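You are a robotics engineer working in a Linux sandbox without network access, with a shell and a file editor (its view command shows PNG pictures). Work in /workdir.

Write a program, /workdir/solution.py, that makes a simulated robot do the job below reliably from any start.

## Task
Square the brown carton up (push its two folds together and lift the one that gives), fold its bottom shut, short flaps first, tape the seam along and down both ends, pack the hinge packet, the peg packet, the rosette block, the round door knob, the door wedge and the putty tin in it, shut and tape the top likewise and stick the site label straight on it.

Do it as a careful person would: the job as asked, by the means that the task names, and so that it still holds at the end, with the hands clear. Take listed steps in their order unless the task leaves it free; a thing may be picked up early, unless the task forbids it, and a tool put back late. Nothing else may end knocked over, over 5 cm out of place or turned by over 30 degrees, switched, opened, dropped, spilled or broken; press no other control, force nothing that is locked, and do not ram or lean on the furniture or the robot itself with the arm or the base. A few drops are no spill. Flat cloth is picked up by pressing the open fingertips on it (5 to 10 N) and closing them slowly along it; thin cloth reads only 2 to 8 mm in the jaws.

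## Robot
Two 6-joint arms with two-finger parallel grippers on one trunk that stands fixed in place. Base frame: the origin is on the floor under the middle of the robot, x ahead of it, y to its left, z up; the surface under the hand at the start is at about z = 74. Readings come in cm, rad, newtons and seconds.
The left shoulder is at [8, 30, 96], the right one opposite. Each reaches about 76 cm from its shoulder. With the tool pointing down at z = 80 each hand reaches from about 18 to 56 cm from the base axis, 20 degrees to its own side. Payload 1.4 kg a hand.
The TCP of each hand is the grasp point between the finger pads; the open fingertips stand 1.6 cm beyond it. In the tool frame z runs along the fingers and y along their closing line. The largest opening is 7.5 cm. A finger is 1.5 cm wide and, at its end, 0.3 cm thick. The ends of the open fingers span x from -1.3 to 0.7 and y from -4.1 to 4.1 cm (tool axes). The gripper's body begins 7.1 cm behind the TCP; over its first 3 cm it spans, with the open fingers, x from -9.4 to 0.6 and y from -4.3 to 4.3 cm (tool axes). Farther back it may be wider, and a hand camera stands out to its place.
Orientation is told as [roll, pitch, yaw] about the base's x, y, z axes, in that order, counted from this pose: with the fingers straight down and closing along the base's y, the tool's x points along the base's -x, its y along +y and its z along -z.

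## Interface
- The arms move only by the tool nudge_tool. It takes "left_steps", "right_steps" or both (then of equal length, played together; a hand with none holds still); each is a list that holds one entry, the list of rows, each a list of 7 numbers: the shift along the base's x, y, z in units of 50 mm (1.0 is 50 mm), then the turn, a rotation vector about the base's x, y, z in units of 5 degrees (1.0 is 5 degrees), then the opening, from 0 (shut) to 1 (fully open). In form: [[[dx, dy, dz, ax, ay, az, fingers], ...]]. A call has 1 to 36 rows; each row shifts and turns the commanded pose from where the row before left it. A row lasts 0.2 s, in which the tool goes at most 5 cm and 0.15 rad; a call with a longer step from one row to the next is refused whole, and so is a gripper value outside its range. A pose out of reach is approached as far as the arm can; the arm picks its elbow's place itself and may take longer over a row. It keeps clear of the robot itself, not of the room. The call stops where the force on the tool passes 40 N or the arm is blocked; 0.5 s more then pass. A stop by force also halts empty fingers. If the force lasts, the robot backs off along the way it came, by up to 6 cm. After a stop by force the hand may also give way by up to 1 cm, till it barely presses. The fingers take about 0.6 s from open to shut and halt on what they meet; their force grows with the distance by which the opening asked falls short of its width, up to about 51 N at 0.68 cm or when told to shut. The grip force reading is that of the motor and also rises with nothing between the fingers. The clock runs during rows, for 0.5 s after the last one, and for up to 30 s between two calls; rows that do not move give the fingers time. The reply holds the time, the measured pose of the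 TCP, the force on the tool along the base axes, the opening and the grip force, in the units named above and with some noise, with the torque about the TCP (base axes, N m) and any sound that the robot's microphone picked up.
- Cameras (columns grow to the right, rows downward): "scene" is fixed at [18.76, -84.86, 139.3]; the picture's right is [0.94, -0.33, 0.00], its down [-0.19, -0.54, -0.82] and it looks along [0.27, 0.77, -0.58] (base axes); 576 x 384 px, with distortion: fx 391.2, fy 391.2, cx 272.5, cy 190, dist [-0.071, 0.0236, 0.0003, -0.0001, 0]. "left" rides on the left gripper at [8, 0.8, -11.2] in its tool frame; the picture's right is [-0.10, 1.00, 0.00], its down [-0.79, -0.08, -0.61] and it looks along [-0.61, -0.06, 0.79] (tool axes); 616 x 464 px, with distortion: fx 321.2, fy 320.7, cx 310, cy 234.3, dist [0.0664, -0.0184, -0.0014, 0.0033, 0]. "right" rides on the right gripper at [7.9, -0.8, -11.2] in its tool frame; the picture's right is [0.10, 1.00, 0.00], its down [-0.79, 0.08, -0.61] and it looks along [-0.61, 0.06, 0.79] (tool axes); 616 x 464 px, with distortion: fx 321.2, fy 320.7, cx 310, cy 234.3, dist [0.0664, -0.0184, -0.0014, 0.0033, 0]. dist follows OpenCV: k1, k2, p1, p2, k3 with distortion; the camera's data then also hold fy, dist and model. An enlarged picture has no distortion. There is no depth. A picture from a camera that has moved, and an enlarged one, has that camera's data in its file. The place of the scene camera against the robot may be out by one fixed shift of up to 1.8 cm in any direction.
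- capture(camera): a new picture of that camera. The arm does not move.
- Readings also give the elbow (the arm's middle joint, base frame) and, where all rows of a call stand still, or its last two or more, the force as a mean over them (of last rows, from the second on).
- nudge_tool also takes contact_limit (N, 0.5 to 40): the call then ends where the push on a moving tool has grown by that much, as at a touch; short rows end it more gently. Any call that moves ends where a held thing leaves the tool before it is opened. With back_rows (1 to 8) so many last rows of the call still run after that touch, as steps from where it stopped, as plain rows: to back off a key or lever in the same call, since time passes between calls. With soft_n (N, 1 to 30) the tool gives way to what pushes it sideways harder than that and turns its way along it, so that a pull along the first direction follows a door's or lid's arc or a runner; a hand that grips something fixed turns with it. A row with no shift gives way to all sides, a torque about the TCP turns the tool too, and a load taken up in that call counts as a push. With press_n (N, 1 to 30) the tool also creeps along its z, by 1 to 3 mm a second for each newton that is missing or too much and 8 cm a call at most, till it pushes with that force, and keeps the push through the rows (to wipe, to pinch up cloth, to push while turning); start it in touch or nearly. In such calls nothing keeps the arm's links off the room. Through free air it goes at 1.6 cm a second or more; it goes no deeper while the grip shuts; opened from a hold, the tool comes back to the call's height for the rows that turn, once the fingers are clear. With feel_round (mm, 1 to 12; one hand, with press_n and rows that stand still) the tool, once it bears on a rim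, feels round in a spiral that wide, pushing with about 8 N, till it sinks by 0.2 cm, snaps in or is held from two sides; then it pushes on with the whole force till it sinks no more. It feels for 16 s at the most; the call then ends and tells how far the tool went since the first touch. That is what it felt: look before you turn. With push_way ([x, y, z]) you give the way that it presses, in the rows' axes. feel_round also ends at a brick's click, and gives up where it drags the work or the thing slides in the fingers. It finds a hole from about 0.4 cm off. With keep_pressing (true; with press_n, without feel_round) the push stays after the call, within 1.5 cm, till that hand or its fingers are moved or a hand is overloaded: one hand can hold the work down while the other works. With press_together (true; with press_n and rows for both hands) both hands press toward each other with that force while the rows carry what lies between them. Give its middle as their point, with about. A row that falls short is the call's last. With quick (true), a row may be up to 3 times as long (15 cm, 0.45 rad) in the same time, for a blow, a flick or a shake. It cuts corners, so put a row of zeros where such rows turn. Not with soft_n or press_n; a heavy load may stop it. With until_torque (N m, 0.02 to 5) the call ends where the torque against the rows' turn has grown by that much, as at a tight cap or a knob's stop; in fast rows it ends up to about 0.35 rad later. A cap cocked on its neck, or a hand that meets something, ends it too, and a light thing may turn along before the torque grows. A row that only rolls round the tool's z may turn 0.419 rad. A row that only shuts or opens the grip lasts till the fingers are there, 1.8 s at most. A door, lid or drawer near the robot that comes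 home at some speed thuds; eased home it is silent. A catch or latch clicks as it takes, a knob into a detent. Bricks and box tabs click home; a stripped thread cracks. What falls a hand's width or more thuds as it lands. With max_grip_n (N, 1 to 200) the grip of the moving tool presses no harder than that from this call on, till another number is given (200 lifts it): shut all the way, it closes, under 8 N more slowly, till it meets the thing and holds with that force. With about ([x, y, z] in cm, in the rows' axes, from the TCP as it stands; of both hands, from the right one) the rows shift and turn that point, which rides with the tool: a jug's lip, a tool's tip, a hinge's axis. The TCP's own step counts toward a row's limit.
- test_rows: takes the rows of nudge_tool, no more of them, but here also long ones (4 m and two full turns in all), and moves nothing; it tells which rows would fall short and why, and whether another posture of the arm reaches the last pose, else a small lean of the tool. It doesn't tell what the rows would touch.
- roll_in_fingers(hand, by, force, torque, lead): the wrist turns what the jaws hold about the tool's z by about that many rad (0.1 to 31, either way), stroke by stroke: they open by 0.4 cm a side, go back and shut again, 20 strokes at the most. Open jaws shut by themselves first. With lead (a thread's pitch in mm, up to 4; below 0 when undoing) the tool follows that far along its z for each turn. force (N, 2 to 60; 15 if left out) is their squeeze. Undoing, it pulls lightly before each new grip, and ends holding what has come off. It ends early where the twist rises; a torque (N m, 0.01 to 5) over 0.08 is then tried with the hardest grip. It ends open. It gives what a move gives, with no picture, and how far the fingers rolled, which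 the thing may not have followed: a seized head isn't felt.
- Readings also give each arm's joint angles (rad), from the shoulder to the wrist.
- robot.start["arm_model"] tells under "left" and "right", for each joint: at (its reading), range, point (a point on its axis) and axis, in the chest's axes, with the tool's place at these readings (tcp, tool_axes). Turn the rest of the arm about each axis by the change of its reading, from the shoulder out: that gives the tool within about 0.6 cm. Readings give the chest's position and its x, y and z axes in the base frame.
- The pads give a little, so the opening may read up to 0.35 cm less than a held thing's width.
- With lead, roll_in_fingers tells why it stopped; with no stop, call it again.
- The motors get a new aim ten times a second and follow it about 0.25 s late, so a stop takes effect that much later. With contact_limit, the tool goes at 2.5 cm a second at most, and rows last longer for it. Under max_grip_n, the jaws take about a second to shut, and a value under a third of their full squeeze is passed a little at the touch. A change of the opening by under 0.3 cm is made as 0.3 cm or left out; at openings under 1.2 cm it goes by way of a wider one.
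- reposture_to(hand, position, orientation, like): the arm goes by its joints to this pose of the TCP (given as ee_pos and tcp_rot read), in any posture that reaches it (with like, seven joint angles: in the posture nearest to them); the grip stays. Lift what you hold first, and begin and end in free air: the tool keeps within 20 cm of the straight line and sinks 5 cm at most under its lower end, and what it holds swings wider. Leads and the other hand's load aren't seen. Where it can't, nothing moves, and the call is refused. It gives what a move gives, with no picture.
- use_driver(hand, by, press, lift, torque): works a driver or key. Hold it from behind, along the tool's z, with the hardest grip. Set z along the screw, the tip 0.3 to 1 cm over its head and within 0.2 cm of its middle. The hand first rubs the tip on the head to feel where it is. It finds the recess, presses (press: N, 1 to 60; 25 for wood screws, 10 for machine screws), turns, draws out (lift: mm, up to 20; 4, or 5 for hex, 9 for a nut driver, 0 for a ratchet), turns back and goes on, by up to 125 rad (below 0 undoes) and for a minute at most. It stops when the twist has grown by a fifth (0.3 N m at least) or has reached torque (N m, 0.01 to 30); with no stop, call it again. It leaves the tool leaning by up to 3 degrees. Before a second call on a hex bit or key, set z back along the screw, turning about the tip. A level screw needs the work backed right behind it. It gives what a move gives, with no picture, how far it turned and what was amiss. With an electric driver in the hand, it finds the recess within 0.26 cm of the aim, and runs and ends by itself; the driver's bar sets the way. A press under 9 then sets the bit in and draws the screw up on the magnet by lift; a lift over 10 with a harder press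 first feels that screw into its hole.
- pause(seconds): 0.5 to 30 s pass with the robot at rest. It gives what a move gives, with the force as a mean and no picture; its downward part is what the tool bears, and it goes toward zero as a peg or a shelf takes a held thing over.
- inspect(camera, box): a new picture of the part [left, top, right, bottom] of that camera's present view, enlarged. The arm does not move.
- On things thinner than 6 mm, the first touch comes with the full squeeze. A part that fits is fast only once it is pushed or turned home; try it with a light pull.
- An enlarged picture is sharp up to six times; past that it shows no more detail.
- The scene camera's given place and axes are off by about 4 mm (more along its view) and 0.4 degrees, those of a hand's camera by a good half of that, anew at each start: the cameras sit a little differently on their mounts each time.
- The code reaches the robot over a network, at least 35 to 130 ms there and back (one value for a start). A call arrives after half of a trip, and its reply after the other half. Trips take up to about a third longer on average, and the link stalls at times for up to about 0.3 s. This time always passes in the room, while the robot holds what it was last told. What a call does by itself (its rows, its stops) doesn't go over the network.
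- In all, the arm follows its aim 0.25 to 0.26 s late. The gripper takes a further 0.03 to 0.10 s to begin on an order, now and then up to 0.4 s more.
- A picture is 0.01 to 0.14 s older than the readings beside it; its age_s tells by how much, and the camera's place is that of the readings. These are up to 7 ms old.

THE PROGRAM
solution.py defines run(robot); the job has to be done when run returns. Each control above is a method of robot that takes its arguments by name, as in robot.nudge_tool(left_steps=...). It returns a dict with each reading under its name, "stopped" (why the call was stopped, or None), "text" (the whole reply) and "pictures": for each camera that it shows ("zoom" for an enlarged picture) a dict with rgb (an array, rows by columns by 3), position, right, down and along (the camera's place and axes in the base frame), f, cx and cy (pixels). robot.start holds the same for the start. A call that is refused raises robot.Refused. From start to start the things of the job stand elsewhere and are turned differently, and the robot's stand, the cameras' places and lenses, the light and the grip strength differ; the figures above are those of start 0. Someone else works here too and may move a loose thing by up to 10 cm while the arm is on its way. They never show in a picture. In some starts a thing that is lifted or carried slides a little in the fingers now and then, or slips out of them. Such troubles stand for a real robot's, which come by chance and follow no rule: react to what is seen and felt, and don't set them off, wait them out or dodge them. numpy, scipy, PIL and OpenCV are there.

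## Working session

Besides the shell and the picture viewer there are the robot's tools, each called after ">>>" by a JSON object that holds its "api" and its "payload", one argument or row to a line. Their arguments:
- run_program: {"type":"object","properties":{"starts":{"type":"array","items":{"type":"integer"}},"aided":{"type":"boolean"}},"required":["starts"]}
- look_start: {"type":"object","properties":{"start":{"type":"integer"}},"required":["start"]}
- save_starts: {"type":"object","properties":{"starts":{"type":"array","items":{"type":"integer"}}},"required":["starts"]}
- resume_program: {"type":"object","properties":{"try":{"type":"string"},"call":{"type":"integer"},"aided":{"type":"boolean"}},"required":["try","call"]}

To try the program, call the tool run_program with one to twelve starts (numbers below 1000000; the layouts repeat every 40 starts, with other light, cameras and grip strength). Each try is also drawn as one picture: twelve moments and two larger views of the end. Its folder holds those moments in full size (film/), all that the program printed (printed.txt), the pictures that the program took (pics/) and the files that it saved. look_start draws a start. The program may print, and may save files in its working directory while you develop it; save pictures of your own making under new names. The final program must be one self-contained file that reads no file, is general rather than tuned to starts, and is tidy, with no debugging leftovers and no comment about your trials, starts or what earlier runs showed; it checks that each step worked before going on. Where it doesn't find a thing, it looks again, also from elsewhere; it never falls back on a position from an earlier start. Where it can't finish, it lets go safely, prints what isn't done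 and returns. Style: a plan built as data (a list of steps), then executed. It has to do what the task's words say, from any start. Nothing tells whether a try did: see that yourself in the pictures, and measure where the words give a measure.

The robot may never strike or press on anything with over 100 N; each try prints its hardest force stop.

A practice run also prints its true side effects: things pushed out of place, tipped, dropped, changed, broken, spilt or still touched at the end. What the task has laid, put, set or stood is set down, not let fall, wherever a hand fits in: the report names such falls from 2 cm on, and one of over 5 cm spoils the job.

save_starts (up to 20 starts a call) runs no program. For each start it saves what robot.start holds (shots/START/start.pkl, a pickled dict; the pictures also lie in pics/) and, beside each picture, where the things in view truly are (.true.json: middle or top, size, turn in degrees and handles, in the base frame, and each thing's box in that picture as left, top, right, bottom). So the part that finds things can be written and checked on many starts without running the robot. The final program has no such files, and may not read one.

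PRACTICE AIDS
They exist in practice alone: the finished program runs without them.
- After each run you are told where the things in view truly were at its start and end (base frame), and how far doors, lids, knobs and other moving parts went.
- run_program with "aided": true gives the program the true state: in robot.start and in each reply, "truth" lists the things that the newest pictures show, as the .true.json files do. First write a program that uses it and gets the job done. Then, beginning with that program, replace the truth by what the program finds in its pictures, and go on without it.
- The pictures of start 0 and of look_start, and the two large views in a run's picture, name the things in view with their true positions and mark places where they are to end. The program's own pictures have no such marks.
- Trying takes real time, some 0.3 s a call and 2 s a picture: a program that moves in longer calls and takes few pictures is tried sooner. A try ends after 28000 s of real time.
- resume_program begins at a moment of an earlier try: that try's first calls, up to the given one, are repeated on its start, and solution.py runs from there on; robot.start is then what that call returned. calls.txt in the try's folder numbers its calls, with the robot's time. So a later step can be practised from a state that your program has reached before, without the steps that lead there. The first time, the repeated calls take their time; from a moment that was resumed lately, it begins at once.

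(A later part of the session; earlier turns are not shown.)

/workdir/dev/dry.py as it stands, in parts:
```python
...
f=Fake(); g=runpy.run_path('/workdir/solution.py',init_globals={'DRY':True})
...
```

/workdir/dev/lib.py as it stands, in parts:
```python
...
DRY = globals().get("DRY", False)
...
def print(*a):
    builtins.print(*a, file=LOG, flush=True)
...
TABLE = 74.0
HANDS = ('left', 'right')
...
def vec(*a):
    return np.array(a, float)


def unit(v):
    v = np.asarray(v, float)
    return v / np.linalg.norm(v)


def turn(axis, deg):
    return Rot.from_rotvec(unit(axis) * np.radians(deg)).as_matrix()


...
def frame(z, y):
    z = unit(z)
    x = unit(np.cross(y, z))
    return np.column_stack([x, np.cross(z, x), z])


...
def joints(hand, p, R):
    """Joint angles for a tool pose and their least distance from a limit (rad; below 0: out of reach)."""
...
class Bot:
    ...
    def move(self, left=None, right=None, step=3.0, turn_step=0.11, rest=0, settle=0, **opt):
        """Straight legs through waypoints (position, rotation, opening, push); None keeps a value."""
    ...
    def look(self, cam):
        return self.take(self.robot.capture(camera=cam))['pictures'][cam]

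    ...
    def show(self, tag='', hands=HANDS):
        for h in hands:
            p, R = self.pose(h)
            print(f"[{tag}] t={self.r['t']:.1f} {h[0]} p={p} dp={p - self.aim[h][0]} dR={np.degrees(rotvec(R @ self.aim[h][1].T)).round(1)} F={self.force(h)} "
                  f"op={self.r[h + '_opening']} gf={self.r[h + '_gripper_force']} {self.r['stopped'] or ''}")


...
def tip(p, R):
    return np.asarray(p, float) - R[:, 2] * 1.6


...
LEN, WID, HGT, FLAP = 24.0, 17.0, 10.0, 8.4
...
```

```bash
cd /workdir; cat dev/lib.py
```

```text
import time
DRY = globals().get("DRY", False)
import builtins
LOG = open('log.txt', 'w')
REC = open('rec.txt', 'w')
def print(*a):
    builtins.print(*a, file=LOG, flush=True)
import numpy as np
import cv2
from scipy.spatial.transform import Rotation as Rot
np.set_printoptions(precision=2, suppress=True, linewidth=160)

TABLE = 74.0
HANDS = ('left', 'right')
DOWN = np.diag([-1.0, 1.0, -1.0])
X, Y, Z = np.eye(3)


def vec(*a):
    return np.array(a, float)


def unit(v):
    v = np.asarray(v, float)
    return v / np.linalg.norm(v)


def turn(axis, deg):
    return Rot.from_rotvec(unit(axis) * np.radians(deg)).as_matrix()


def rpy(roll=0.0, pitch=0.0, yaw=0.0):
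    return Rot.from_euler('xyz', [roll, pitch, yaw], degrees=True).as_matrix() @ DOWN


def frame(z, y):
    z = unit(z)
    x = unit(np.cross(y, z))
    return np.column_stack([x, np.cross(z, x), z])


def rotvec(R):
    return Rot.from_matrix(R).as_rotvec()


LIMITS = np.array([[-2.58, 3.01], [-1.53, 2.05], [0.04, 3.05], [-1.535, 1.535], [0.04, 3.10], [-2.055, 2.055]])


def joints(hand, p, R):
    """Joint angles for a tool pose and their least distance from a limit (rad; below 0: out of reach)."""
    s = 1.0 if hand == 'left' else -1.0
    w = p - R @ vec(4.4, 0, 16.63) - vec(6, 30 * s, 96)
    az = np.arctan2(w[1], w[0])
    L = turn(Z, -np.degrees(az)) @ R
    side = np.arcsin(np.clip(L[1, 2], -1, 1))
    pitch = np.arctan2(-L[2, 2], L[0, 2])
    if pitch < -2.0:
        pitch += 2 * np.pi
    M = (turn(Y, np.degrees(pitch) - 90) @ turn(X, np.degrees(side))).T @ L @ DOWN
    roll = np.arctan2(M[1, 0], M[0, 0])
    r, h = np.hypot(w[0], w[1]) - 2 - 7.4 * np.cos(pitch), w[2] + 7.4 * np.sin(pitch)
    d, a, b = np.hypot(r, h), 26.4, np.hypot(24.5, 6.0)
    bend = np.arccos(np.clip((d * d - a * a - b * b) / (2 * a * b), -1, 1))
    q2 = np.arctan2(r, h) - np.arctan2(b * np.sin(bend), a + b * np.cos(bend))
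    q3 = bend + np.arctan2(6.0, 24.5)
    q = vec(-s * az, q2, q3, pitch - q2 - q3 + np.pi / 2, np.pi / 2 + s * side, s * roll)
    margin = min(np.min(q - LIMITS[:, 0]), np.min(LIMITS[:, 1] - q), (a + b - d) / 5.0)
    return q, margin


STIFF = vec(80, 80, 80, 40, 10, 10)
SLACK = vec(0.007, 0.020, 0.017, 0.017, 0.013, 0.013)


class Bot:
    def __init__(self, robot):
        self.robot = robot
        self.truth = {}
        self.take(robot.start)
        self.cmd, self.aim, self.way, self.bias, self.push = {}, {}, {}, {}, {}
        self.point = {h: vec(0, 0, 1.2) for h in HANDS}
        self.load = {h: (0.0, np.zeros(3)) for h in HANDS}
        for h in HANDS:
            self.resync(h)
        self.grip = {h: min(1.0, self.r[h + '_opening'] / 7.5) for h in HANDS}
        self.memo = {}
        self.snaps = {}
        if self.r['t'] > 0.2:
            import glob, pickle
            found = [(abs(t - self.r['t']) + sum(np.linalg.norm(v['at'][h] - self.pose(h)[0]) for h in HANDS), -i, t, f)
                     for i, f in enumerate(sorted(glob.glob('/workdir/runs/*/state.pkl'))[-40:]) for t, v in pickle.load(open(f, 'rb')).items() if isinstance(v, dict) and 'at' in v]
            gap, _, t, f = min(found)
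            print('resumed', f, t, round(gap, 2))
            self.__dict__.update(pickle.load(open(f, 'rb'))[t])

    def snap(self):
        import copy, pickle
        self.at = {h: self.pose(h)[0] for h in HANDS}
        self.snaps[self.r['t']] = copy.deepcopy({k: v for k, v in self.__dict__.items() if k not in ('robot', 'r', 'snaps')})
        pickle.dump(self.snaps, open('state.pkl', 'wb'))

    def resync(self, h):
        self.cmd[h] = self.aim[h] = self.pose(h)
        self.way[h], self.bias[h], self.push[h] = np.zeros(6), np.zeros(6), np.zeros(3)

    def take(self, reply):
        if 'left_ee_pos' in reply:
            self.r = reply
            odd = [l for l in reply['text'].split('\n') if l and not l.startswith(('t:', 'left_', 'right_', 'chest', 'stops so far', 'left joints allow', 'right joints allow'))]
            if odd:
                print('   !!', ' | '.join(odd)[:300], '|| stopped:', reply['stopped'])
        if reply.get('truth'):
            self.truth.update({t['name']: t for t in reply['truth']})
        return reply

    def pose(self, h):
        return np.array(self.r[h + '_ee_pos']), Rot.from_euler('xyz', self.r[h + '_tcp_rot']).as_matrix() @ DOWN

    def force(self, h):
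        return np.array(self.r[h + '_contact_force'])

    def send(self, goals, **opt):
        """Plays rows of (position, rotation, opening) for each hand; False if they were cut short."""
        rows = {h: [] for h in goals}
        last = {h: self.cmd[h] for h in goals}
        for k in range(len(next(iter(goals.values())))):
            d = {h: (g[k][0] - last[h][0], rotvec(g[k][1] @ last[h][1].T)) for h, g in goals.items()}
            n = max(int(max(np.linalg.norm(a) / 4.9, np.linalg.norm(b) / 0.147)) + 1 for a, b in d.values())
            for h, g in goals.items():
                rows[h] += [[float(v) for v in (*(d[h][0] / n / 5), *(np.degrees(d[h][1]) / n / 5), g[k][2])]] * n
                last[h] = g[k][:2]
        total = len(next(iter(rows.values())))
        size = int(np.ceil(total / np.ceil(total / 36)))
        for i in range(0, total, size):
            r = self.take(self.robot.nudge_tool(**{h + '_steps': [rr[i:i + size]] for h, rr in rows.items()}, **opt))
            for h in goals:
                self.grip[h] = rows[h][i:i + size][-1][6]
            if r['stopped'] or 'out of reach' in r['text']:
                for h in goals:
                    self.resync(h)
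                return False
        self.cmd.update(last)
        self.snap()
        for h in goals:
            builtins.print(h, *joints(h, *self.cmd[h])[0].round(4), *self.r[h + '_joint angles'], *self.force(h), *self.r[h + '_moment'], *self.way[h].round(2), file=REC, flush=True)
        return True

    def command(self, h, q, push=None):
        p, R, P, A = chain(h, q)
        lever = lambda point: np.cross(A, (p + R @ point - P) / 100)
        load = (lever(self.point[h]) @ (self.push[h] if push is None else push) + lever(self.load[h][1])[:, 2] * self.load[h][0]) / STIFF
        return chain(h, q + SLACK * self.way[h] + self.bias[h] + load)[:2]

    def move(self, left=None, right=None, step=3.0, turn_step=0.11, rest=0, settle=0, **opt):
        """Straight legs through waypoints (position, rotation, opening, push); None keeps a value."""
        ways = {h: w for h, w in (('left', left), ('right', right)) if w is not None}
        goals = {h: [] for h in ways}
        now = {h: (*self.aim[h], self.grip[h], self.push[h]) for h in ways}
        q = {h: joints(h, *self.aim[h])[0] for h in ways}
        for k in range(max(len(w) for w in ways.values())):
            to = {h: [old if k >= len(w) or i >= len(w[k]) or w[k][i] is None else w[k][i] for i, old in enumerate(now[h])]
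                  for h, w in ways.items()}
            d = {h: (to[h][0] - now[h][0], rotvec(to[h][1] @ now[h][1].T)) for h in ways}
            n = max(int(max(np.linalg.norm(a) / step, np.linalg.norm(b) / turn_step) - 1e-6) + 1 for a, b in d.values())
            n = max(n, *(int(np.linalg.norm(to[h][3] - now[h][3]) / 2.5) + 1 for h in ways))
            for h in ways:
                for i in range(1, n + 1):
                    p, R = now[h][0] + d[h][0] * i / n, Rot.from_rotvec(d[h][1] * i / n).as_matrix() @ now[h][1]
                    q2, margin = joints(h, p, R)
                    if margin < 0:
                        raise RuntimeError(f'margin {h} {margin:.2f} {p} {q2}')
                    self.way[h] = np.clip(self.way[h] + (q2 - q[h]) / 0.002, -1, 1)
                    q[h] = q2
                    goals[h].append((*self.command(h, q2, now[h][3] + (to[h][3] - now[h][3]) * i / n), to[h][2]))
            now = to
        for h in ways:
            goals[h] += [goals[h][-1]] * rest
            self.aim[h], self.push[h] = (np.asarray(now[h][0], float), now[h][1]), now[h][3]
        ok = self.send(goals, **opt)
        for _ in range(settle if ok else 0):
            if not self.settle(list(ways)):
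                break
        return ok

    def settle(self, hands, tol=0.12):
        goals = {}
        for h in hands:
            p, R = self.pose(h)
            if np.linalg.norm(p - self.aim[h][0]) < tol and np.linalg.norm(rotvec(R @ self.aim[h][1].T)) < 0.02:
                continue
            q = joints(h, *self.aim[h])[0]
            want = q - joints(h, p, R)[0]
            act = np.abs(want) > 0.0015
            self.bias[h] = self.bias[h] + act * want * np.where(want * self.way[h] > 0, 0.9, 0.4)
            self.way[h] = np.where(act, np.sign(want), self.way[h])
            goals[h] = [(*self.command(h, q), self.grip[h])] * 2
        return bool(goals) and self.send(goals)

    def go(self, h, *way, **opt):
        return self.move(**{h: list(way)}, **opt)

    def look(self, cam):
        return self.take(self.robot.capture(camera=cam))['pictures'][cam]

    def zoom(self, cam, box):
        return self.take(self.robot.inspect(camera=cam, box=[int(v) for v in box]))['pictures']['zoom']

    def show(self, tag='', hands=HANDS):
        for h in hands:
            p, R = self.pose(h)
            print(f"[{tag}] t={self.r['t']:.1f} {h[0]} p={p} dp={p - self.aim[h][0]} dR={np.degrees(rotvec(R @ self.aim[h][1].T)).round(1)} F={self.force(h)} "
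                  f"op={self.r[h + '_opening']} gf={self.r[h + '_gripper_force']} {self.r['stopped'] or ''}")


def cam_pose(target, direction, dist, up_yaw=0.0):
    """Tool pose at which the hand camera looks at target along direction from dist."""
    a = unit(direction)
    right = unit(np.cross(Z, a)) if abs(a[2]) < 0.98 else turn(Z, up_yaw) @ Y
    C = np.column_stack([right, np.cross(a, right), a])
    T = np.column_stack([vec(0, 1, 0), vec(-0.79, 0, -0.613), vec(-0.613, 0, 0.79)])
    R = Rot.from_matrix(C @ T.T).as_matrix()
    return np.asarray(target, float) - a * dist - R @ vec(8, 0, -11.2), R


def project(pic, pts):
    d = np.asarray(pts, float) - np.asarray(pic['position'])
    depth = d @ np.asarray(pic['along'])
    depth = np.where(depth > 0.5, depth, np.nan)
    x, y = d @ np.asarray(pic['right']) / depth, d @ np.asarray(pic['down']) / depth
    if pic.get('dist') is not None:
        k1, k2, p1, p2, k3 = pic['dist']
        r = x * x + y * y
        r = np.where(r < 2.0, r, np.nan)
        g = 1 + r * (k1 + r * (k2 + r * k3))
        x, y = x * g + 2 * p1 * x * y + p2 * (r + 2 * x * x), y * g + p1 * (r + 2 * y * y) + 2 * p2 * x * y
    return np.stack([pic['f'] * x + pic['cx'], pic.get('fy', pic['f']) * y + pic['cy']], -1)


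def rays(pic, px):
    px = np.asarray(px, float)
    K = np.array([[pic['f'], 0, pic['cx']], [0, pic.get('fy', pic['f']), pic['cy']], [0, 0, 1.0]])
    n = cv2.undistortPoints(px.reshape(-1, 1, 2), K, np.asarray(pic.get('dist', np.zeros(5)), float)).reshape(px.shape)
    return n[..., :1] * np.asarray(pic['right']) + n[..., 1:] * np.asarray(pic['down']) + np.asarray(pic['along'])


def on_level(pic, px, z):
    d, o = rays(pic, px), np.asarray(pic['position'])
    return o + d * (z - o[2]) / d[..., 2:]


def unwarp(pic, origin, du, dv, nu, nv, img=None):
    u, v = np.meshgrid(np.arange(nu), np.arange(nv))
    px = np.nan_to_num(project(pic, origin + u[..., None] * du + v[..., None] * dv), nan=-9).astype(np.float32)
    return cv2.remap(pic['rgb'] if img is None else img, px[..., 0], px[..., 1], cv2.INTER_LINEAR)


def carton_state(b, tag='', cams=('scene',)):
    b.truth = {}
    for c in cams:
        b.look(c)
    T = b.truth
    c = T.get('brown carton')
    s = f"<{tag}> " + (f"c={c['centre']} yaw={c['yaw']} tilt={c['tilt']} sz={c['size']} " if c else '')
    c = T.get('brown carton inside')
    s += f"in={c['top']},{c['yaw']} " if c else ''
    s += ' '.join(''.join(w[0] for w in n.split()[2:]) + f"={t['now']:.1f}" for n, t in sorted(T.items()) if 'now' in t)
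    print(s)


def chain(hand, q):
    """Tool pose, and each joint's point and axis, at the joint angles q."""
    s = 1.0 if hand == 'left' else -1.0
    axes = [-s * Z, Y, Y, Y, s * X, s * Z]
    links = [vec(6, 30 * s, 96), vec(2, 0, 0), vec(0, 0, 26.4), vec(24.5, 0, 6.0), vec(0, 0, -7.4), vec(0, 0, 0)]
    p, R, P, A = np.zeros(3), np.eye(3), [], []
    for link, axis, angle in zip(links, axes, q - vec(0, 0, 1, 1, 1, 0) * np.pi / 2):
        p = p + R @ link
        P.append(p)
        A.append(R @ axis)
        R = R @ Rot.from_rotvec(axis * angle).as_matrix()
    R = R @ DOWN
    return p + R @ vec(4.4, 0, 16.63), R, np.array(P), np.array(A)


def tip(p, R):
    return np.asarray(p, float) - R[:, 2] * 1.6


def tipof(b, h, side=0.0):
    p, R = b.pose(h)
    return p + 1.6 * R[:, 2] + side * R[:, 1]


def flat_frame(b):
    b.look('scene')
    c = b.truth['brown carton']
    a = np.radians(c['yaw'])
    return vec(*c['centre'][:2], TABLE), vec(np.cos(a), np.sin(a), 0), vec(-np.sin(a), np.cos(a), 0), c['yaw'] + 90


def theta(b):
    b.look('scene')
    T = b.truth
    return 180 - T['brown carton back wall']['now']


ROLLER = vec(14.15, -5.05, 0)


def gun_frame(T, phi):
    s, c = np.sin(np.radians(phi)), np.cos(np.radians(phi))
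    u, v = -Z * c + T * s, -Z * s - T * c
    return np.column_stack([u, v, np.cross(u, v)])


def watch(target, direction, dist):
    """Tool pose whose camera sees target in the free half of the picture."""
    a = unit(direction)
    eye = np.asarray(target, float) - a * dist
    a = turn(np.cross(a, Z), 16) @ a
    return cam_pose(eye, a, 0.0)


def spot(b, cam, point, half=60):
    pic = b.look(cam)
    u, v = np.nan_to_num(project(pic, point), nan=100.0)
    H, W = pic['rgb'].shape[:2]
    u, v = np.clip(u, half * 4 / 3, W - half * 4 / 3), np.clip(v, half, H - half)
    return b.zoom(cam, [u - half * 4 / 3, v - half, u + half * 4 / 3, v + half])


LEN, WID, HGT, FLAP = 24.0, 17.0, 10.0, 8.4


def true_carton(b, cams=('scene',), say=''):
    """Middle and axes (top, left, back) of the squared carton, from the truth."""
    if DRY:
        return vec(44, -3, 87.6), turn(Y, 90)
    old = b.truth
    b.truth = {}
    for c in cams:
        b.look(c)
    T = b.truth
    b.truth = {**old, **T}
    sk = [t['now'] if 'back' not in n else 180 - t['now'] for n, t in T.items() if n.endswith('wall')]
    s = np.radians(90 - np.mean(sk)) if sk else 0.0
    side = vec(0, -np.sin(s), np.cos(s))
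    wall = dict(front=(-side * WID / 2, Z), back=(side * WID / 2, -Z), left=(Y * LEN / 2, -Y), right=(-Y * LEN / 2, Y))
    A, B = [], []
    for n, t in T.items():
        w = n.split()[2:]
        if not n.startswith('brown carton') or w == ['inside']:
            continue
        p, inward = wall[w[0] if w else 'front']
        if len(w) == 3:
            e, a = (X if w[1] == 'top' else -X), np.radians(t['now'])
            p = p + e * (5.2 if w[0] in ('front', 'back') else 4.85) + 4.2 * (e * np.cos(a) + inward * np.sin(a))
        A.append(p)
        B.append(t['centre'])
    A, B = np.array(A), np.array(B)
    R, res = Rot.align_vectors(B - B.mean(0), A - A.mean(0))
    C = R.as_matrix()
    m = B.mean(0) - C @ A.mean(0)
    if say:
        print(f'<{say}> m={m} top={C[:, 0]} left={C[:, 1]} n={len(A)} res={res:.2f} ' + ' '.join(''.join(w[0] for w in n.split()[2:]) + f"={t['now']:.0f}" for n, t in sorted(T.items()) if 'now' in t))
    return m, C


def finger_edges():
    """Points on the long edges of the shut fingers, in tool axes."""
    h = np.linspace(-1.6, 4.6, 63)
    back = np.interp(h, [-1.6, 0, 2.5, 3.8, 4.6], [-0.6, -2, -4.5, -6.5, -9.4])
    side = 0.3 + 0.305 * (h + 1.6)
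    return np.vstack([np.column_stack([x, s * side, -h]) for x in (back, 0.7 - 0.07 * (h + 1.6)) for s in (1, -1)])


def against(edge, way, R, depth):
    """TCP position at which the shut fingers, depth below a level edge, touch it from the side opposite to way."""
    pts = finger_edges() @ R.T
    level = pts[:, 2].min() + depth
    reach = (pts[pts[:, 2] <= level] @ way).max()
    along = np.cross(Z, way)
    return edge - Z * level - way * reach - along * (1.2 * R[:, 2] @ along)
```

```bash
cd /workdir; cat dev/sq.py; echo ------; cat dev/tn.py; echo ------; cat dev/e8.py; echo -----; cat dev/mk.sh; cat dev/dry.py; cat dev/l.sh; cat dev/v.sh
```

```text
def square(b):
    c,e,n,yaw=flat_frame(b)
    RL=rpy(-25,0,yaw); RR=rpy(-5,-20,yaw)
    low=lambda: tipof(b,'right')
    pl=c-12.7*e; pr=c+30.0*e-n*0.5
    b.move(left=[(tip(pl+6*Z,RL),RL,0)],right=[(tip(pr+12*Z,RR),RR,0),(tip(pr+6*Z,RR),)])
    b.move(left=[(tip(pl+1.5*Z,RL),)],right=[(tip(pr+1.5*Z,RR),)],step=1.5)
    b.move(left=[(tip(pl-.3*Z,RL),)],right=[(tip(pr-.1*Z,RR),)],step=.4,rest=1)
    zr=low()[2]-TABLE
    pr=pr+Z*(zr+.3)
    b.move(right=[(tip(pr,RR),),(tip(pr-2.5*e,RR),),(None,None,None,-4*e)],step=0.5)
    pr=pr+e*((low()-pr)@e)
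    b.move(right=[(tip(pr,RR),None,None,-9*e),(tip(pr+1.8*Z,RR),)],step=0.5)
    b.move(right=[(None,None,None,-e*28)],left=[(None,None,None,e*22)])
    th=180-b.truth['brown carton back wall']['now']; print('th',round(th,1))
    assert th>4 or DRY
    B=pr-17*e
    def arc(a,R=RR,s=2.5):
        return against(B+17*(e*np.cos(np.radians(a))+Z*np.sin(np.radians(a)))+.7*Z-.5*e,-e,R,s)
    b.move(right=[(arc(12,s=.7),None,None,-14*e),(arc(25,s=1.2),None,None,-7*e),(arc(40,s=2),None,None,-4*e),(arc(60),None,None,-2.5*e),(arc(75),),(arc(88),)],left=[(None,None,None,12*e),(None,None,None,6*e),(None,None,None,3*e)],step=1.5); carton_state(b,'88')
    b.move(right=[(arc(a),None,None,0*e) for a in (70,50,35,22)]+[(arc(22)+2*e,)],step=2); carton_state(b,'22')
    RF=rpy(30,-18,yaw)
    def fork(a,up=0.0,w=5.0):
        E=B+17*(e*np.cos(np.radians(a))+Z*np.sin(np.radians(a)))+(.7+up)*Z-.5*e
        return E-Z*w/2-e*w/2/np.tan(np.radians(max(a,60)))+RF[:,1]*w/2-RF[:,2]*1.6
    b.move(right=[(arc(22)+2*e+5*Z,),(fork(22,4)+3.2*e,RF,5/7.5),(fork(22,0)+3.2*e,)],step=2)
    b.move(right=[(fork(a,0),None,None,-2.5*e-Z*(a>50)*2) for a in (22,40,60,75,90)],step=1.5); carton_state(b,'90')
    B=B+8*e
    b.move(left=[(tip(pl+1.2*Z,RL),None,None,2*e),(tip(pl+8*e+1.2*Z,RL),)],right=[(None,),(fork(90),)],step=1.5); carton_state(b,'shift')
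    b.move(right=[(fork(97),None,None,-1.5*e-6*Z)],step=1); b.show('press',['right']); carton_state(b,'press')
    b.move(left=[(tip(pl+2*Z+4*e,RL),None,None,0*e),(tip(pl+10*Z-3*e,RL),),(vec(33,30,100),rpy())]); carton_state(b,'lfree')
    assert DRY or b.truth['brown carton back wall']['now']<100
    b.move(right=[(fork(a),None,None,-1*e-6*Z) for a in (110,122,135,139)],step=1.5,rest=1); b.show('135',['right']); carton_state(b,'135')
    b.move(right=[(fork(a,.3),None,None,0*e) for a in (125,110,95,80)],step=1.0); carton_state(b,'80')
    b.move(right=[(fork(72,1),),(fork(72,6)+3*e,),(vec(30,-30,100),rpy(),0)],step=2)
    carton_state(b,'rel')
    assert DRY or b.truth['brown carton back wall']['now']<110
------
def stand_up(b,m,C,to,yaw_to,gam=40,sign=-1):
    a=C[:,1]*np.sign(C[1,1]); a[2]=0; a=unit(a); yaw=np.degrees(np.arctan2(a[1],a[0]))-90
    m=np.array(b.truth['brown carton back wall']['centre'])-Z*WID/2 if not DRY else m
    def tool(bend,yaw):
        F=turn(Z,yaw)@turn(Y,bend)
        return frame(F@vec(np.cos(np.radians(gam)),-np.sin(np.radians(gam)),0),sign*F@Z)
    def at(m,yaw,rot,bend,depth=2.5):
        F=turn(Z,yaw)
        hinge=m+F@turn(Y,rot)@vec(-5.2,0,WID/2+.1)
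        return hinge-F@turn(Y,rot+bend)@X*(FLAP-depth),tool(rot+bend,yaw)
    p,R=at(m,yaw,0,0); R=tool(20,yaw)
    print('q',joints('left',p,R))
    b.move(left=[(p-R[:,2]*7+Z*2,R,0.6),(p-R[:,2]*5,),(p,)],step=2.5); b.show('at',['left'])
    b.move(left=[(p+Z*.5,None,0)],rest=2); b.show('grip',['left']); true_carton(b,say='grip')
    def mid(rot,f,lift):
        r=np.radians(rot); q=m+(to-m)*f
        return vec(q[0],q[1],TABLE+13.6*np.sin(r)+8.7*np.cos(r)+lift)
    yw=lambda f: yaw+(yaw_to-yaw)*f
    b.move(left=[at(m,yaw,0,20),at(mid(20,.1,0),yw(.1),20,20),at(mid(45,.4,1),yw(.4),45,20)],step=2); true_carton(b,say='45')
    b.move(left=[at(mid(68,.8,2),yw(.8),68,20)],step=2); b.show('68',['left']); true_carton(b,say='68')
    b.move(left=[at(mid(75,1,0),yw(1),75,13),at(mid(90,1,0),yw(1),90,0)],step=1.5); b.show('90',['left']); true_carton(b,say='90')
    p,R=b.aim['left']
    b.move(left=[(p,R,.5),(p,),(p,),(p+vec(-1,6,4),turn(Y,-10)@R),(p+vec(-8,12,6),)],step=1.5); true_carton(b,say='rel')
------
def run(robot):
    b=Bot(robot)
    m,C=true_carton(b,say='squared') if not DRY else (vec(44,-7,82.5),np.eye(3))
    stand_up(b,m,C,vec(43,0,0),0)
-----
#!/bin/bash
cd /workdir; cat dev/lib.py "$@" > solution.py; python3 -m py_compile solution.py && python3 dev/dry.py
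"""dry.py [start]: runs solution.py on a robot that follows its commands exactly (no physics)."""
import sys,os,pickle,json,runpy,numpy as np,traceback
from scipy.spatial.transform import Rotation as Rot
os.makedirs('/workdir/tmp/dry',exist_ok=True); os.chdir('/workdir/tmp/dry')
k=int(sys.argv[1]) if len(sys.argv)>1 else 0
class Fake:
    Refused=Exception
    def __init__(s):
        s.start=pickle.load(open(f'/workdir/shots/{k}/start.pkl','rb')); s.r=dict(s.start); s.t=0
        T={}
        for c in('scene','left','right'):
            for t in json.load(open(f'/workdir/shots/{k}/pics/000_{c}.true.json'))['things']: T[t['name']]=t
        T.setdefault('blue tape gun',{'name':'blue tape gun','centre':[45.9,-35.3,76.9],'yaw':5.0,'tilt':0})
        s.start['truth']=s.r['truth']=list(T.values()); s.r['text']=''; s.r['stopped']=None; s.start['text']=''
    def nudge_tool(s,**o):
        s.r=dict(s.r)
        for h in('left','right'):
            for row in o.get(h+'_steps',[[]])[0]:
                s.r[h+'_ee_pos']=list(np.array(s.r[h+'_ee_pos'])+5*np.array(row[:3]))
                s.r[h+'_tcp_rot']=list((Rot.from_rotvec(np.radians(5*np.array(row[3:6])))*Rot.from_euler('xyz',s.r[h+'_tcp_rot'])).as_euler('xyz'))
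                s.r[h+'_opening']=7.5*row[6]
        s.t+=.5+.2*max(len(o.get(h+'_steps',[[]])[0]) for h in('left','right')); s.r['t']=s.t
        return s.r
    def capture(s,camera): return s.r
    def inspect(s,camera,box): return dict(s.r,pictures={'zoom':s.r['pictures'][camera]})
    def pause(s,seconds): return s.r
f=Fake(); g=runpy.run_path('/workdir/solution.py',init_globals={'DRY':True})
try: g['run'](f); print('dry ok, t=%.0f'%f.t)
except Exception: print(''.join(traceback.format_exc().splitlines(True)[-7:]))
#!/bin/bash
cd /workdir; d=$(dev/last.sh); sed -E 's/ n=[0-9]+ res=[0-9.]+//; s/ [a-z][bt]f=-?0(\.[0-9])?\b//g; s/ sz=\[[^]]*\]//; s/ in=\[[^]]*\],[-0-9.]*//; s/ +/ /g' $d/log.txt | cut -c1-${2:-180} | tail -${1:-60}
#!/bin/bash
# v.sh cols width n : show log and the last n pictures of the last run
cd /workdir; d=$(dev/last.sh); cat $d/log.txt | cut -c1-220; tail -5 $d/printed.txt; python3 tmp/mont.py $1 $2 $(ls $d/pics/*.png | grep -v '/000_' | tail -$3)
```

View /workdir/start0/pics/000_scene.png

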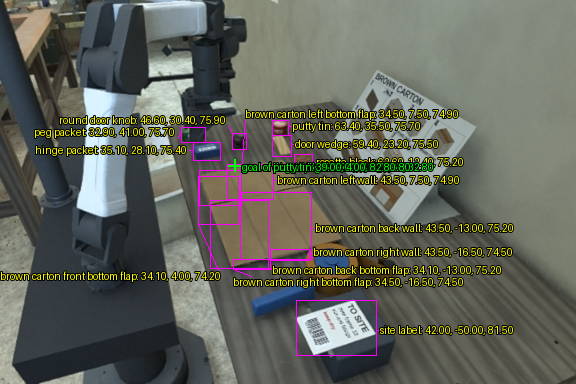

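```bash
cd /workdir; ls runs | tail -5; ls runs/030_start0; cat runs/030_start0/calls.txt | cut -c1-150 | head -50; cat tmp/mont.py; cat dev/dv.py; cat dev/last.sh
```

```text
026_start0
027_start0
028_start0
029_start0
030_start0
calls.txt
film
film.png
log.txt
pics
printed.txt
rec.txt
solution.py
state.pkl
1 0.1 s capture
2 3.3 s nudge_tool
3 4.5 s nudge_tool
4 6.3 s nudge_tool
5 8.7 s nudge_tool
6 10.7 s nudge_tool
7 13.1 s nudge_tool
8 18.2 s nudge_tool
9 18.2 s capture
10 21.3 s nudge_tool
11 21.4 s capture
12 24.2 s nudge_tool
13 28.4 s nudge_tool
14 28.5 s capture
15 30.5 s nudge_tool
16 30.6 s capture
17 31.6 s nudge_tool
18 31.7 s capture
19 34.9 s nudge_tool
20 35.0 s capture
21 37.6 s nudge_tool
22 37.7 s capture
23 41.5 s nudge_tool
24 41.6 s capture
25 44.6 s nudge_tool
26 44.7 s capture
27 44.8 s capture
28 47.6 s nudge_tool
29 49.0 s nudge_tool
30 51.0 s nudge_tool
31 51.1 s capture
32 52.5 s nudge_tool
33 52.6 s capture
34 55.0 s nudge_tool
35 55.1 s capture
36 55.9 s nudge_tool
37 58.1 s nudge_tool
38 58.2 s capture
39 59.6 s nudge_tool
40 59.7 s capture
41 62.3 s nudge_tool
42 62.4 s capture
43 64.0 s nudge_tool
44 66.1 s nudge_tool
45 66.2 s capture
46 67.6 s nudge_tool
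47 67.7 s capture
48 70.1 s nudge_tool
49 70.2 s capture
50 73.0 s nudge_tool
import sys,cv2,numpy as np,os
def mont(files,cols,out,w=None,label=True):
    ims=[]
    for f in files:
        im=cv2.imread(f) if isinstance(f,str) else f
        if w: im=cv2.resize(im,(w,int(im.shape[0]*w/im.shape[1])),interpolation=cv2.INTER_AREA)
        if label and isinstance(f,str): cv2.putText(im,os.path.basename(f)[:-4],(4,16),0,0.55,(0,255,255),1,cv2.LINE_AA)
        ims.append(im)
    H=max(i.shape[0] for i in ims);W=max(i.shape[1] for i in ims)
    rows=(len(ims)+cols-1)//cols
    o=np.zeros((rows*H,cols*W,3),np.uint8)
    for k,i in enumerate(ims):
        o[k//cols*H:k//cols*H+i.shape[0],k%cols*W:k%cols*W+i.shape[1]]=i
    cv2.imwrite(out,o)
if __name__=='__main__':
    cols=int(sys.argv[1]); w=int(sys.argv[2]) or None
    mont(sys.argv[3:],cols,'/workdir/tmp/m.png',w)
import sys,json,glob,os,pickle
sys.path.insert(0,'/workdir/dev'); sys.path.insert(0,'/workdir/tmp')
from lib import *
from builtins import print
from mont import mont
def load(f):
    p=json.load(open(f[:-4]+'.json')); p['rgb']=cv2.imread(f)[...,::-1].copy()
    for k in ('position','right','down','along'): p[k]=np.array(p[k])
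    return p
def grid(im,res,u0,v0,step=1,lab=2):
    im=np.ascontiguousarray(im[...,::-1])
    o=im.copy()
    for k in range(-200,200,step):
        x=int(round((k-u0)/res)); y=int(round((v0-k)/res))
        if 0<=x<im.shape[1]:
            cv2.line(o,(x,0),(x,im.shape[0]),(0,255,0),1)
            if k%lab==0: cv2.putText(im,str(k),(x+1,10),0,0.35,(0,255,255),1); cv2.putText(o,str(k),(x+1,10),0,0.35,(0,255,255),1)
        if 0<=y<im.shape[0]:
            cv2.line(o,(0,y),(im.shape[1],y),(0,255,0),1)
            if k%lab==0: cv2.putText(im,str(k),(1,y-1),0,0.35,(0,255,255),1); cv2.putText(o,str(k),(1,y-1),0,0.35,(0,255,255),1)
    return cv2.addWeighted(im,0.75,o,0.25,0)
#!/bin/bash
ls -d /workdir/runs/* | tail -${1:-1} | head -1
```

```bash
cd /workdir; cat > tmp/t1.py <<'E'
import sys; sys.path.insert(0,'/workdir/dev')
from dv import *
def test(m,to,gam,sign,dy):
    worst=9;w=None
    def tool(bend,yaw):
        F=turn(Z,yaw)@turn(Y,bend)
        return frame(F@vec(np.cos(np.radians(gam)),-np.sin(np.radians(gam)),0),sign*F@Z)
    def at(m,yaw,rot,bend,depth=2.5):
        F=turn(Z,yaw)
        hinge=m+F@turn(Y,rot)@vec(-5.2,dy,WID/2+.1)
        return hinge-F@turn(Y,rot+bend)@X*(FLAP-depth),tool(rot+bend,yaw)
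    def mid(rot,f,lift):
        r=np.radians(rot); q=m+(to-m)*f
        return vec(q[0],q[1],TABLE+13.6*np.sin(r)+8.7*np.cos(r)+lift)
    out=[]
    for p,R in [at(m,0,0,20),at(mid(20,.1,0),0,20,20),at(mid(45,.4,1),0,45,20),at(mid(68,.8,2),0,68,20),at(mid(90,1,0),0,90,0)]:
        q,mg=joints('left',p,R); out.append(round(mg,2))
    return out
for sign in(-1,1):
  for gam in (20,30,40,50):
    for dy in (0,4):
        print(sign,gam,dy,test(vec(44,-5.4,82.6),vec(43,0,0),gam,sign,dy))
E
python3 tmp/t1.py
```

```text
-1 20 0 [np.float64(0.1), np.float64(-0.07), np.float64(-0.09), np.float64(-0.48), np.float64(-0.2)]
-1 20 4 [np.float64(0.13), np.float64(-0.01), np.float64(-0.01), np.float64(-0.26), np.float64(-0.1)]
-1 30 0 [np.float64(0.17), np.float64(0.0), np.float64(-0.05), np.float64(-0.13), np.float64(0.06)]
-1 30 4 [np.float64(0.2), np.float64(0.05), np.float64(0.03), np.float64(-0.0), np.float64(0.15)]
-1 40 0 [np.float64(0.22), np.float64(0.05), np.float64(-0.03), np.float64(0.01), np.float64(0.06)]
-1 40 4 [np.float64(0.24), np.float64(0.1), np.float64(0.05), np.float64(0.11), np.float64(0.15)]
-1 50 0 [np.float64(0.24), np.float64(0.07), np.float64(-0.04), np.float64(-0.02), np.float64(0.03)]
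-1 50 4 [np.float64(0.27), np.float64(0.12), np.float64(0.05), np.float64(0.09), np.float64(0.14)]
1 20 0 [np.float64(0.71), np.float64(1.04), np.float64(0.36), np.float64(-1.45), np.float64(-1.11)]
1 20 4 [np.float64(0.64), np.float64(1.09), np.float64(0.44), np.float64(-1.12), np.float64(-0.79)]
1 30 0 [np.float64(0.67), np.float64(1.1), np.float64(0.59), np.float64(-1.0), np.float64(-0.68)]
1 30 4 [np.float64(0.51), np.float64(0.96), np.float64(0.63), np.float64(-0.72), np.float64(-0.4)]
1 40 0 [np.float64(0.56), np.float64(0.96), np.float64(0.79), np.float64(-0.52), np.float64(-0.22)]
1 40 4 [np.float64(0.41), np.float64(0.84), np.float64(0.8), np.float64(-0.3), np.float64(-0.01)]
1 50 0 [np.float64(0.47), np.float64(0.86), np.float64(0.99), np.float64(-0.01), np.float64(0.24)]
1 50 4 [np.float64(0.33), np.float64(0.75), np.float64(0.97), np.float64(0.15), np.float64(0.37)]
```

```bash
cd /workdir; sed -i 's/def stand_up(b,m,C,to,yaw_to,gam=40,sign=-1):/def stand_up(b,m,C,to,yaw_to,gam=50,sign=1,dy=4):/; s/@vec(-5.2,0,WID\/2+.1)/@vec(-5.2,dy,WID\/2+.1)/' dev/tn.py; dev/mk.sh dev/tn.py dev/e8.py
```

```text
dry ok, t=16
```

>>> {"api": "resume_program", "payload": {
  "try": "030_start0",
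  "call": 27,
  "aided": true
}}

```text
start 0: the program ran to its end; ended at 62 s after 12 calls; force stops 0; side effects: none; picture: runs/031_start0/film.png
truly, at the start (base frame, cm): brown carton middle [43.5, 4.0, 74.2], turned -90.0 degrees; hinge packet middle [35.1, 28.1, 75.4], turned -179.0 degrees; brown carton inside top [39.0, 4.0, 82.8], turned -90.0 degrees; peg packet middle [32.9, 41.0, 75.7], turned -21.0 degrees; rosette block middle [62.6, 12.4, 75.2], turned -23.0 degrees; round door knob middle [46.6, 30.4, 75.9], turned 103.0 degrees; door wedge middle [59.4, 23.2, 75.5], turned -88.0 degrees; putty tin middle [63.4, 35.5, 75.7], turned -34.0 degrees; site label middle [42.0, -50.0, 81.5], turned -90.0 degrees; brown carton back bottom flap middle [34.1, -13.0, 75.2], turned to 0.0 degrees (shut 90.0, open 0.0); brown carton front bottom flap middle [34.1, 4.0, 74.2], turned to 0.0 degrees (shut 90.0, open 0.0); brown carton left bottom flap middle [34.5, 7.5, 74.9], turned to 0.0 degrees (shut 90.0, open 0.0); brown carton right bottom flap middle [34.5, -16.5, 74.5], turned to -0.0 degrees (shut 90.0, open 0.0); brown carton back wall middle [43.5, -13.0, 75.2], turned to 178.0 degrees (shut 90.0, open 0.0); brown carton left wall middle [43.5, 7.5, 74.9], turned to 2.0 degrees (shut 90.0, open 0.0); brown carton right wall middle [43.5, -16.5, 74.5], turned to 2.0 degrees (shut 90.0, open 0.0)
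truly, at the end (base frame, cm): brown carton middle [34.6, 1.8, 87.6], turned -77.0 degrees; hinge packet middle [35.1, 28.1, 75.4], turned -179.0 degrees; peg packet middle [32.9, 41.0, 75.7], turned -21.0 degrees; round door knob middle [46.6, 30.4, 75.9], turned 103.0 degrees; door wedge middle [59.4, 23.2, 75.5], turned -88.0 degrees; putty tin middle [63.4, 35.5, 75.7], turned -34.0 degrees; site label middle [42.0, -50.0, 81.5], turned -90.0 degrees; brown carton left bottom flap middle [40.5, 13.2, 96.6], turned to -1.5 degrees (shut 90.0, open 0.0); brown carton left wall middle [40.5, 13.1, 87.6], turned to 72.9 degrees (shut 90.0, open 0.0); brown carton front bottom flap middle [34.7, 1.8, 97.0], turned to 1.1 degrees (shut 90.0, open 0.0); brown carton back bottom flap middle [52.0, 0.7, 97.0], turned to -1.5 degrees (shut 90.0, open 0.0); brown carton back wall middle [51.9, 0.7, 87.6], turned to 107.1 degrees (shut 90.0, open 0.0); brown carton right bottom flap middle [46.0, -10.6, 96.6], turned to -0.0 degrees (shut 90.0, open 0.0); brown carton left top flap middle [40.5, 13.1, 78.7], turned to 0.0 degrees (shut 90.0, open 0.0); brown carton right wall middle [46.0, -10.6, 87.6], turned to 72.9 degrees (shut 90.0, open 0.0); blue tape gun middle [45.9, -35.3, 76.9], turned 5.0 degrees
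truly, parts that move: brown carton back bottom flap turns from 90 (shut) to 0 (open) degrees: 0 at the start, -12.7 to 1.1 on the way, -1.5 at the end; brown carton front bottom flap turns from 90 (shut) to 0 (open) degrees: 0 at the start, 0 to 1.2 on the way, 1.1 at the end; brown carton left bottom flap turns from 90 (shut) to 0 (open) degrees: 0 at the start, -2.2 to 0 on the way, -1.5 at the end; brown carton right bottom flap turns from 90 (shut) to 0 (open) degrees: -0 at the start, -0 to -0 on the way, -0 at the end; brown carton back wall turns from 90 (shut) to 0 (open) degrees: 178 at the start, 45 to 178 on the way, 107.1 at the end; brown carton left wall turns from 90 (shut) to 0 (open) degrees: 2 at the start, 2 to 93.7 on the way, 72.9 at the end; brown carton right wall turns from 90 (shut) to 0 (open) degrees: 2 at the start, 2 to 135 on the way, 72.9 at the end; brown carton left top flap turns from 90 (shut) to 0 (open) degrees: 0 at the start, 0 to 0 on the way, 0 at the end
```

```bash
cd /workdir; dev/l.sh 30 220; python3 tmp/mont.py 3 576 $(ls runs/031_start0/pics/*scene.png | tail -6)
```

```text
 !! taken || stopped: None
resumed /workdir/runs/030_start0/state.pkl 44.6 0.56
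<squared> m=[44.22 -5.37 82.57] top=[ 1. -0.07 -0.01] left=[0.07 1. 0. ] bw=105 rw=75
q (array([ 0.98, 0.32, 2.7 , -1.22, 1.58, -1.3 ]), np.float64(0.3122408097496632))
[at] t=50.9 l p=[33.33 -2.56 90.59] dp=[ 0.04 0.2 -0.51] dR=[ 1. 0.3 -0.3] F=[-0.1 0.9 0.8] op=4.54 gf=0.2 
[grip] t=52.1 l p=[33.8 -3.39 93.58] dp=[ 0.51 -0.63 1.98] dR=[-2.1 -3.3 -0.8] F=[ 1.6 -1.5 -2.2] op=0.27 gf=51.1 
<grip> m=[43.63 -6.78 82.35] top=[ 0.99 -0.11 -0.09] left=[0.11 0.99 0.01] bbf=-13 bw=122 fbf=1 lbf=-1 lw=58 rw=58
<45> m=[41.61 -4.44 90.95] top=[ 0.52 -0. -0.85] left=[0.03 1. 0.02] bbf=-9 bw=106 fbf=1 lbf=-2 lw=74 rw=74
[68] t=56.5 l p=[ 50.79 2.47 105.65] dp=[ 1.7 0.05 -0.16] dR=[ 0.3 -4.7 1. ] F=[-3.1 1. -3.5] op=0.27 gf=50.6 
<68> m=[41.95 -1.33 91.53] top=[ 0.13 0.04 -0.99] left=[-0.01 1. 0.04] bbf=-9 bw=106 fbf=1 lbf=-2 lw=74
[90] t=58.4 l p=[51.59 4.4 99.44] dp=[-0.01 0.4 0.74] dR=[ 0.2 -0.7 0.7] F=[-5.2 1.7 1. ] op=0.27 gf=50.9 
<90> m=[43.89 -0.32 88.39] top=[ 0.11 0. -0.99] left=[-0.03 1. -0. ] bbf=-9 bw=107 fbf=1 lbf=-2 lw=73
<rel> m=[43.25 1.31 87.59] top=[ 0. 0.01 -1. ] left=[-0.23 0.97 0.01] bbf=-2 bw=107 fbf=1 lbf=-2 lw=73
```

View /workdir/tmp/m.png

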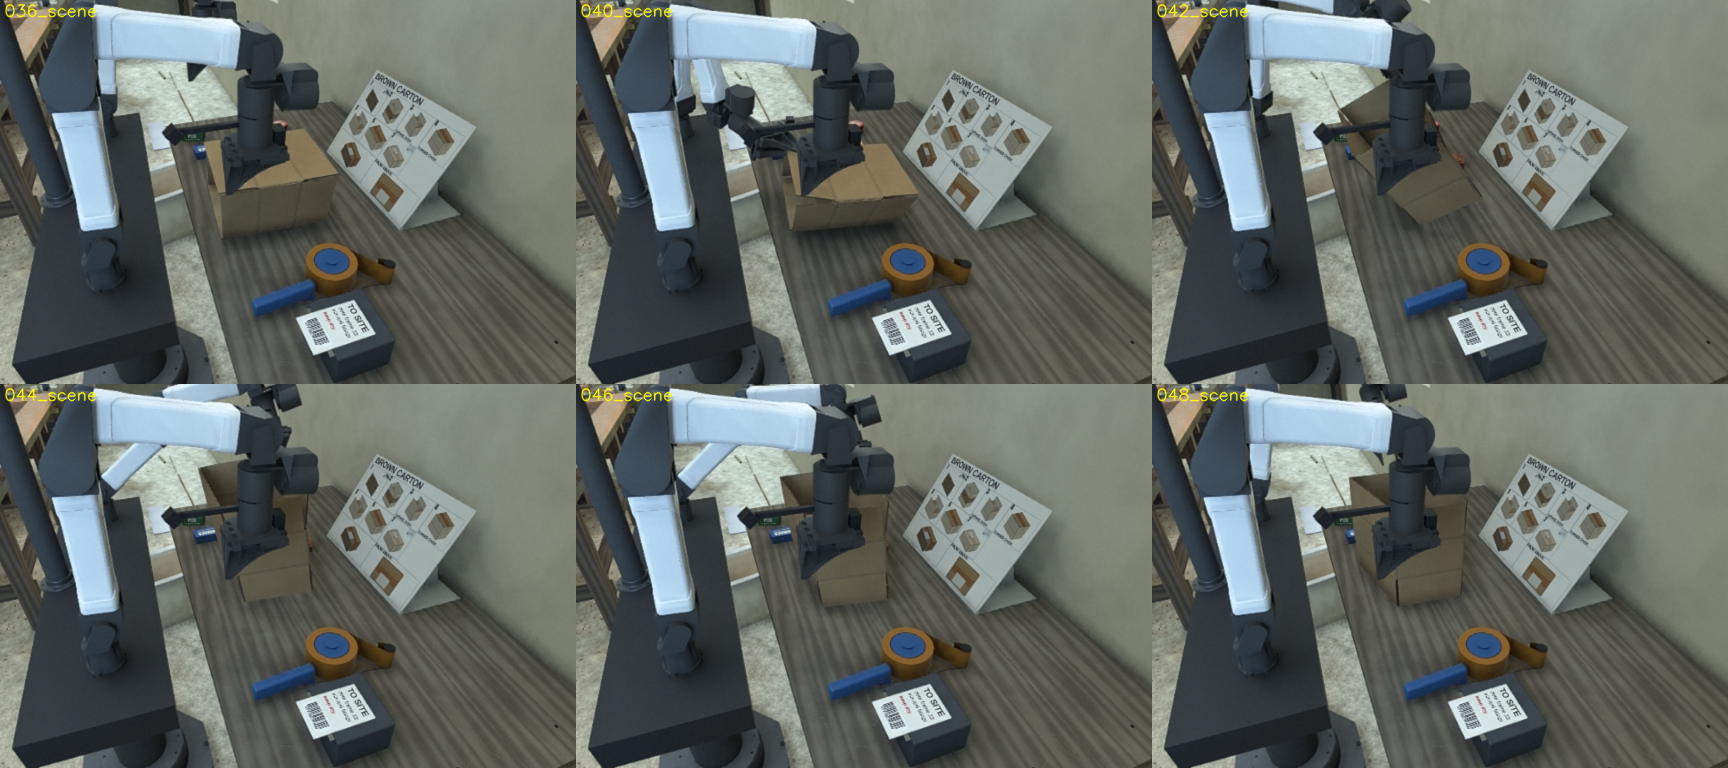

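```bash
cd /workdir
tail -3 runs/031_start0/calls.txt
cat >> dev/lib.py <<'E'


def true_box(b, cams=('scene',), say=''):
    """Middle, long direction (to the left wall), short direction (to the back wall) of the standing carton."""
    if DRY:
        return vec(43.25, 1.3, 87.6), turn(Z, 13) @ Y, turn(Z, -4) @ X
    b.truth = {k: v for k, v in b.truth.items() if 'carton' not in k}
    for c in cams:
        b.look(c)
    T = b.truth
    rows, rhs = [], []
    for n, t in T.items():
        w = n.split()[2:]
        if n.startswith('brown carton') and len(w) < 3 and w != ['inside']:
            rows.append(dict(front=(1, 0, -WID / 2), back=(1, 0, WID / 2), left=(1, LEN / 2, 0), right=(1, -LEN / 2, 0))[w[0] if w else 'front'])
            rhs.append(t['centre'])
    m, a, s = np.linalg.lstsq(np.array(rows), np.array(rhs), rcond=None)[0]
    if say:
        print(f'<{say}> n={len(rows)} m={m} a={np.degrees(np.arctan2(a[1], a[0])):.0f}/{a[2]:.2f} s={np.degrees(np.arctan2(s[1], s[0])):.0f}/{s[2]:.2f} ' + ' '.join(''.join(w[0] for w in n.split()[2:]) + f"={t['now']:.0f}" for n, t in sorted(T.items()) if 'now' in t))
    return m, unit(a), unit(s)
E
cat > dev/e9.py <<'E'
def end_on(out,beta):
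    z=-Z*np.cos(np.radians(beta))-out*np.sin(np.radians(beta))
    return frame(z,np.cross(out,Z))
def run(robot):
    b=Bot(robot)
    m,a,s=true_box(b,say='start')
    a=unit(a*vec(1,1,0)+np.cross(Z,s))
    def at(h,psi,r=6.0,beta=40):
        out=a if h=='left' else -a
        R=end_on(out,beta)
        p=m+out*12.2+Z*4.9+r*(Z*np.cos(np.radians(psi))-out*np.sin(np.radians(psi)))
        return tip(p,R),R
    print({h:joints(h,*at(h,0)) for h in HANDS}, at('left',0)[1])
    def both(f,**o): b.move(**{h:f(h) for h in HANDS},**o)
    sg={'left':1,'right':-1}
    both(lambda h:[(at(h,0)[0]+a*sg[h]*6,at(h,0)[1],.6)]); b.show('pre'); true_box(b,say='pre')
    for psi in (30,60,80,95,110,125,140):
        both(lambda h:[at(h,psi-10,beta=40 if psi<100 else 35),at(h,psi,beta=40 if psi<100 else 35)],step=1.5); b.show(str(psi)); true_box(b,say=str(psi))
    both(lambda h:[at(h,p) for p in (120,100,80,60,30)]+[(at(h,0)[0]+a*sg[h]*8,)],step=1.5); true_box(b,say='rel')
E
dev/mk.sh dev/e9.py; head -5 tmp/dry/log.txt
```

```text
37 58.5 s capture
38 62.3 s nudge_tool
39 62.4 s capture
dry ok, t=16
{'left': (array([ 0.23,  0.29,  1.47,  1.13,  0.91, -1.18]), np.float64(0.40463932055121044)), 'right': (array([ 0.27,  0.48,  1.21,  1.3 ,  0.89, -1.32]), np.float64(0.23845913903478722))} [[-0.06  1.    0.05]
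 [ 0.76  0.08 -0.64]
 [-0.64  0.   -0.77]]
[pre] t=3.7 l p=[41.89 20.52 99.56] dp=[ 0.15  0.05 -0.16] dR=[-0.6  0.7 -0.2] F=[-1.   0.3 -0.1] op=4.5 gf=0.0 
[pre] t=3.7 r p=[ 44.89 -17.93  99.49] dp=[ 0.13 -0.07 -0.24] dR=[0.6 0.7 0.2] F=[-0.3 -0.3  0. ] op=4.5 gf=0.1 
```

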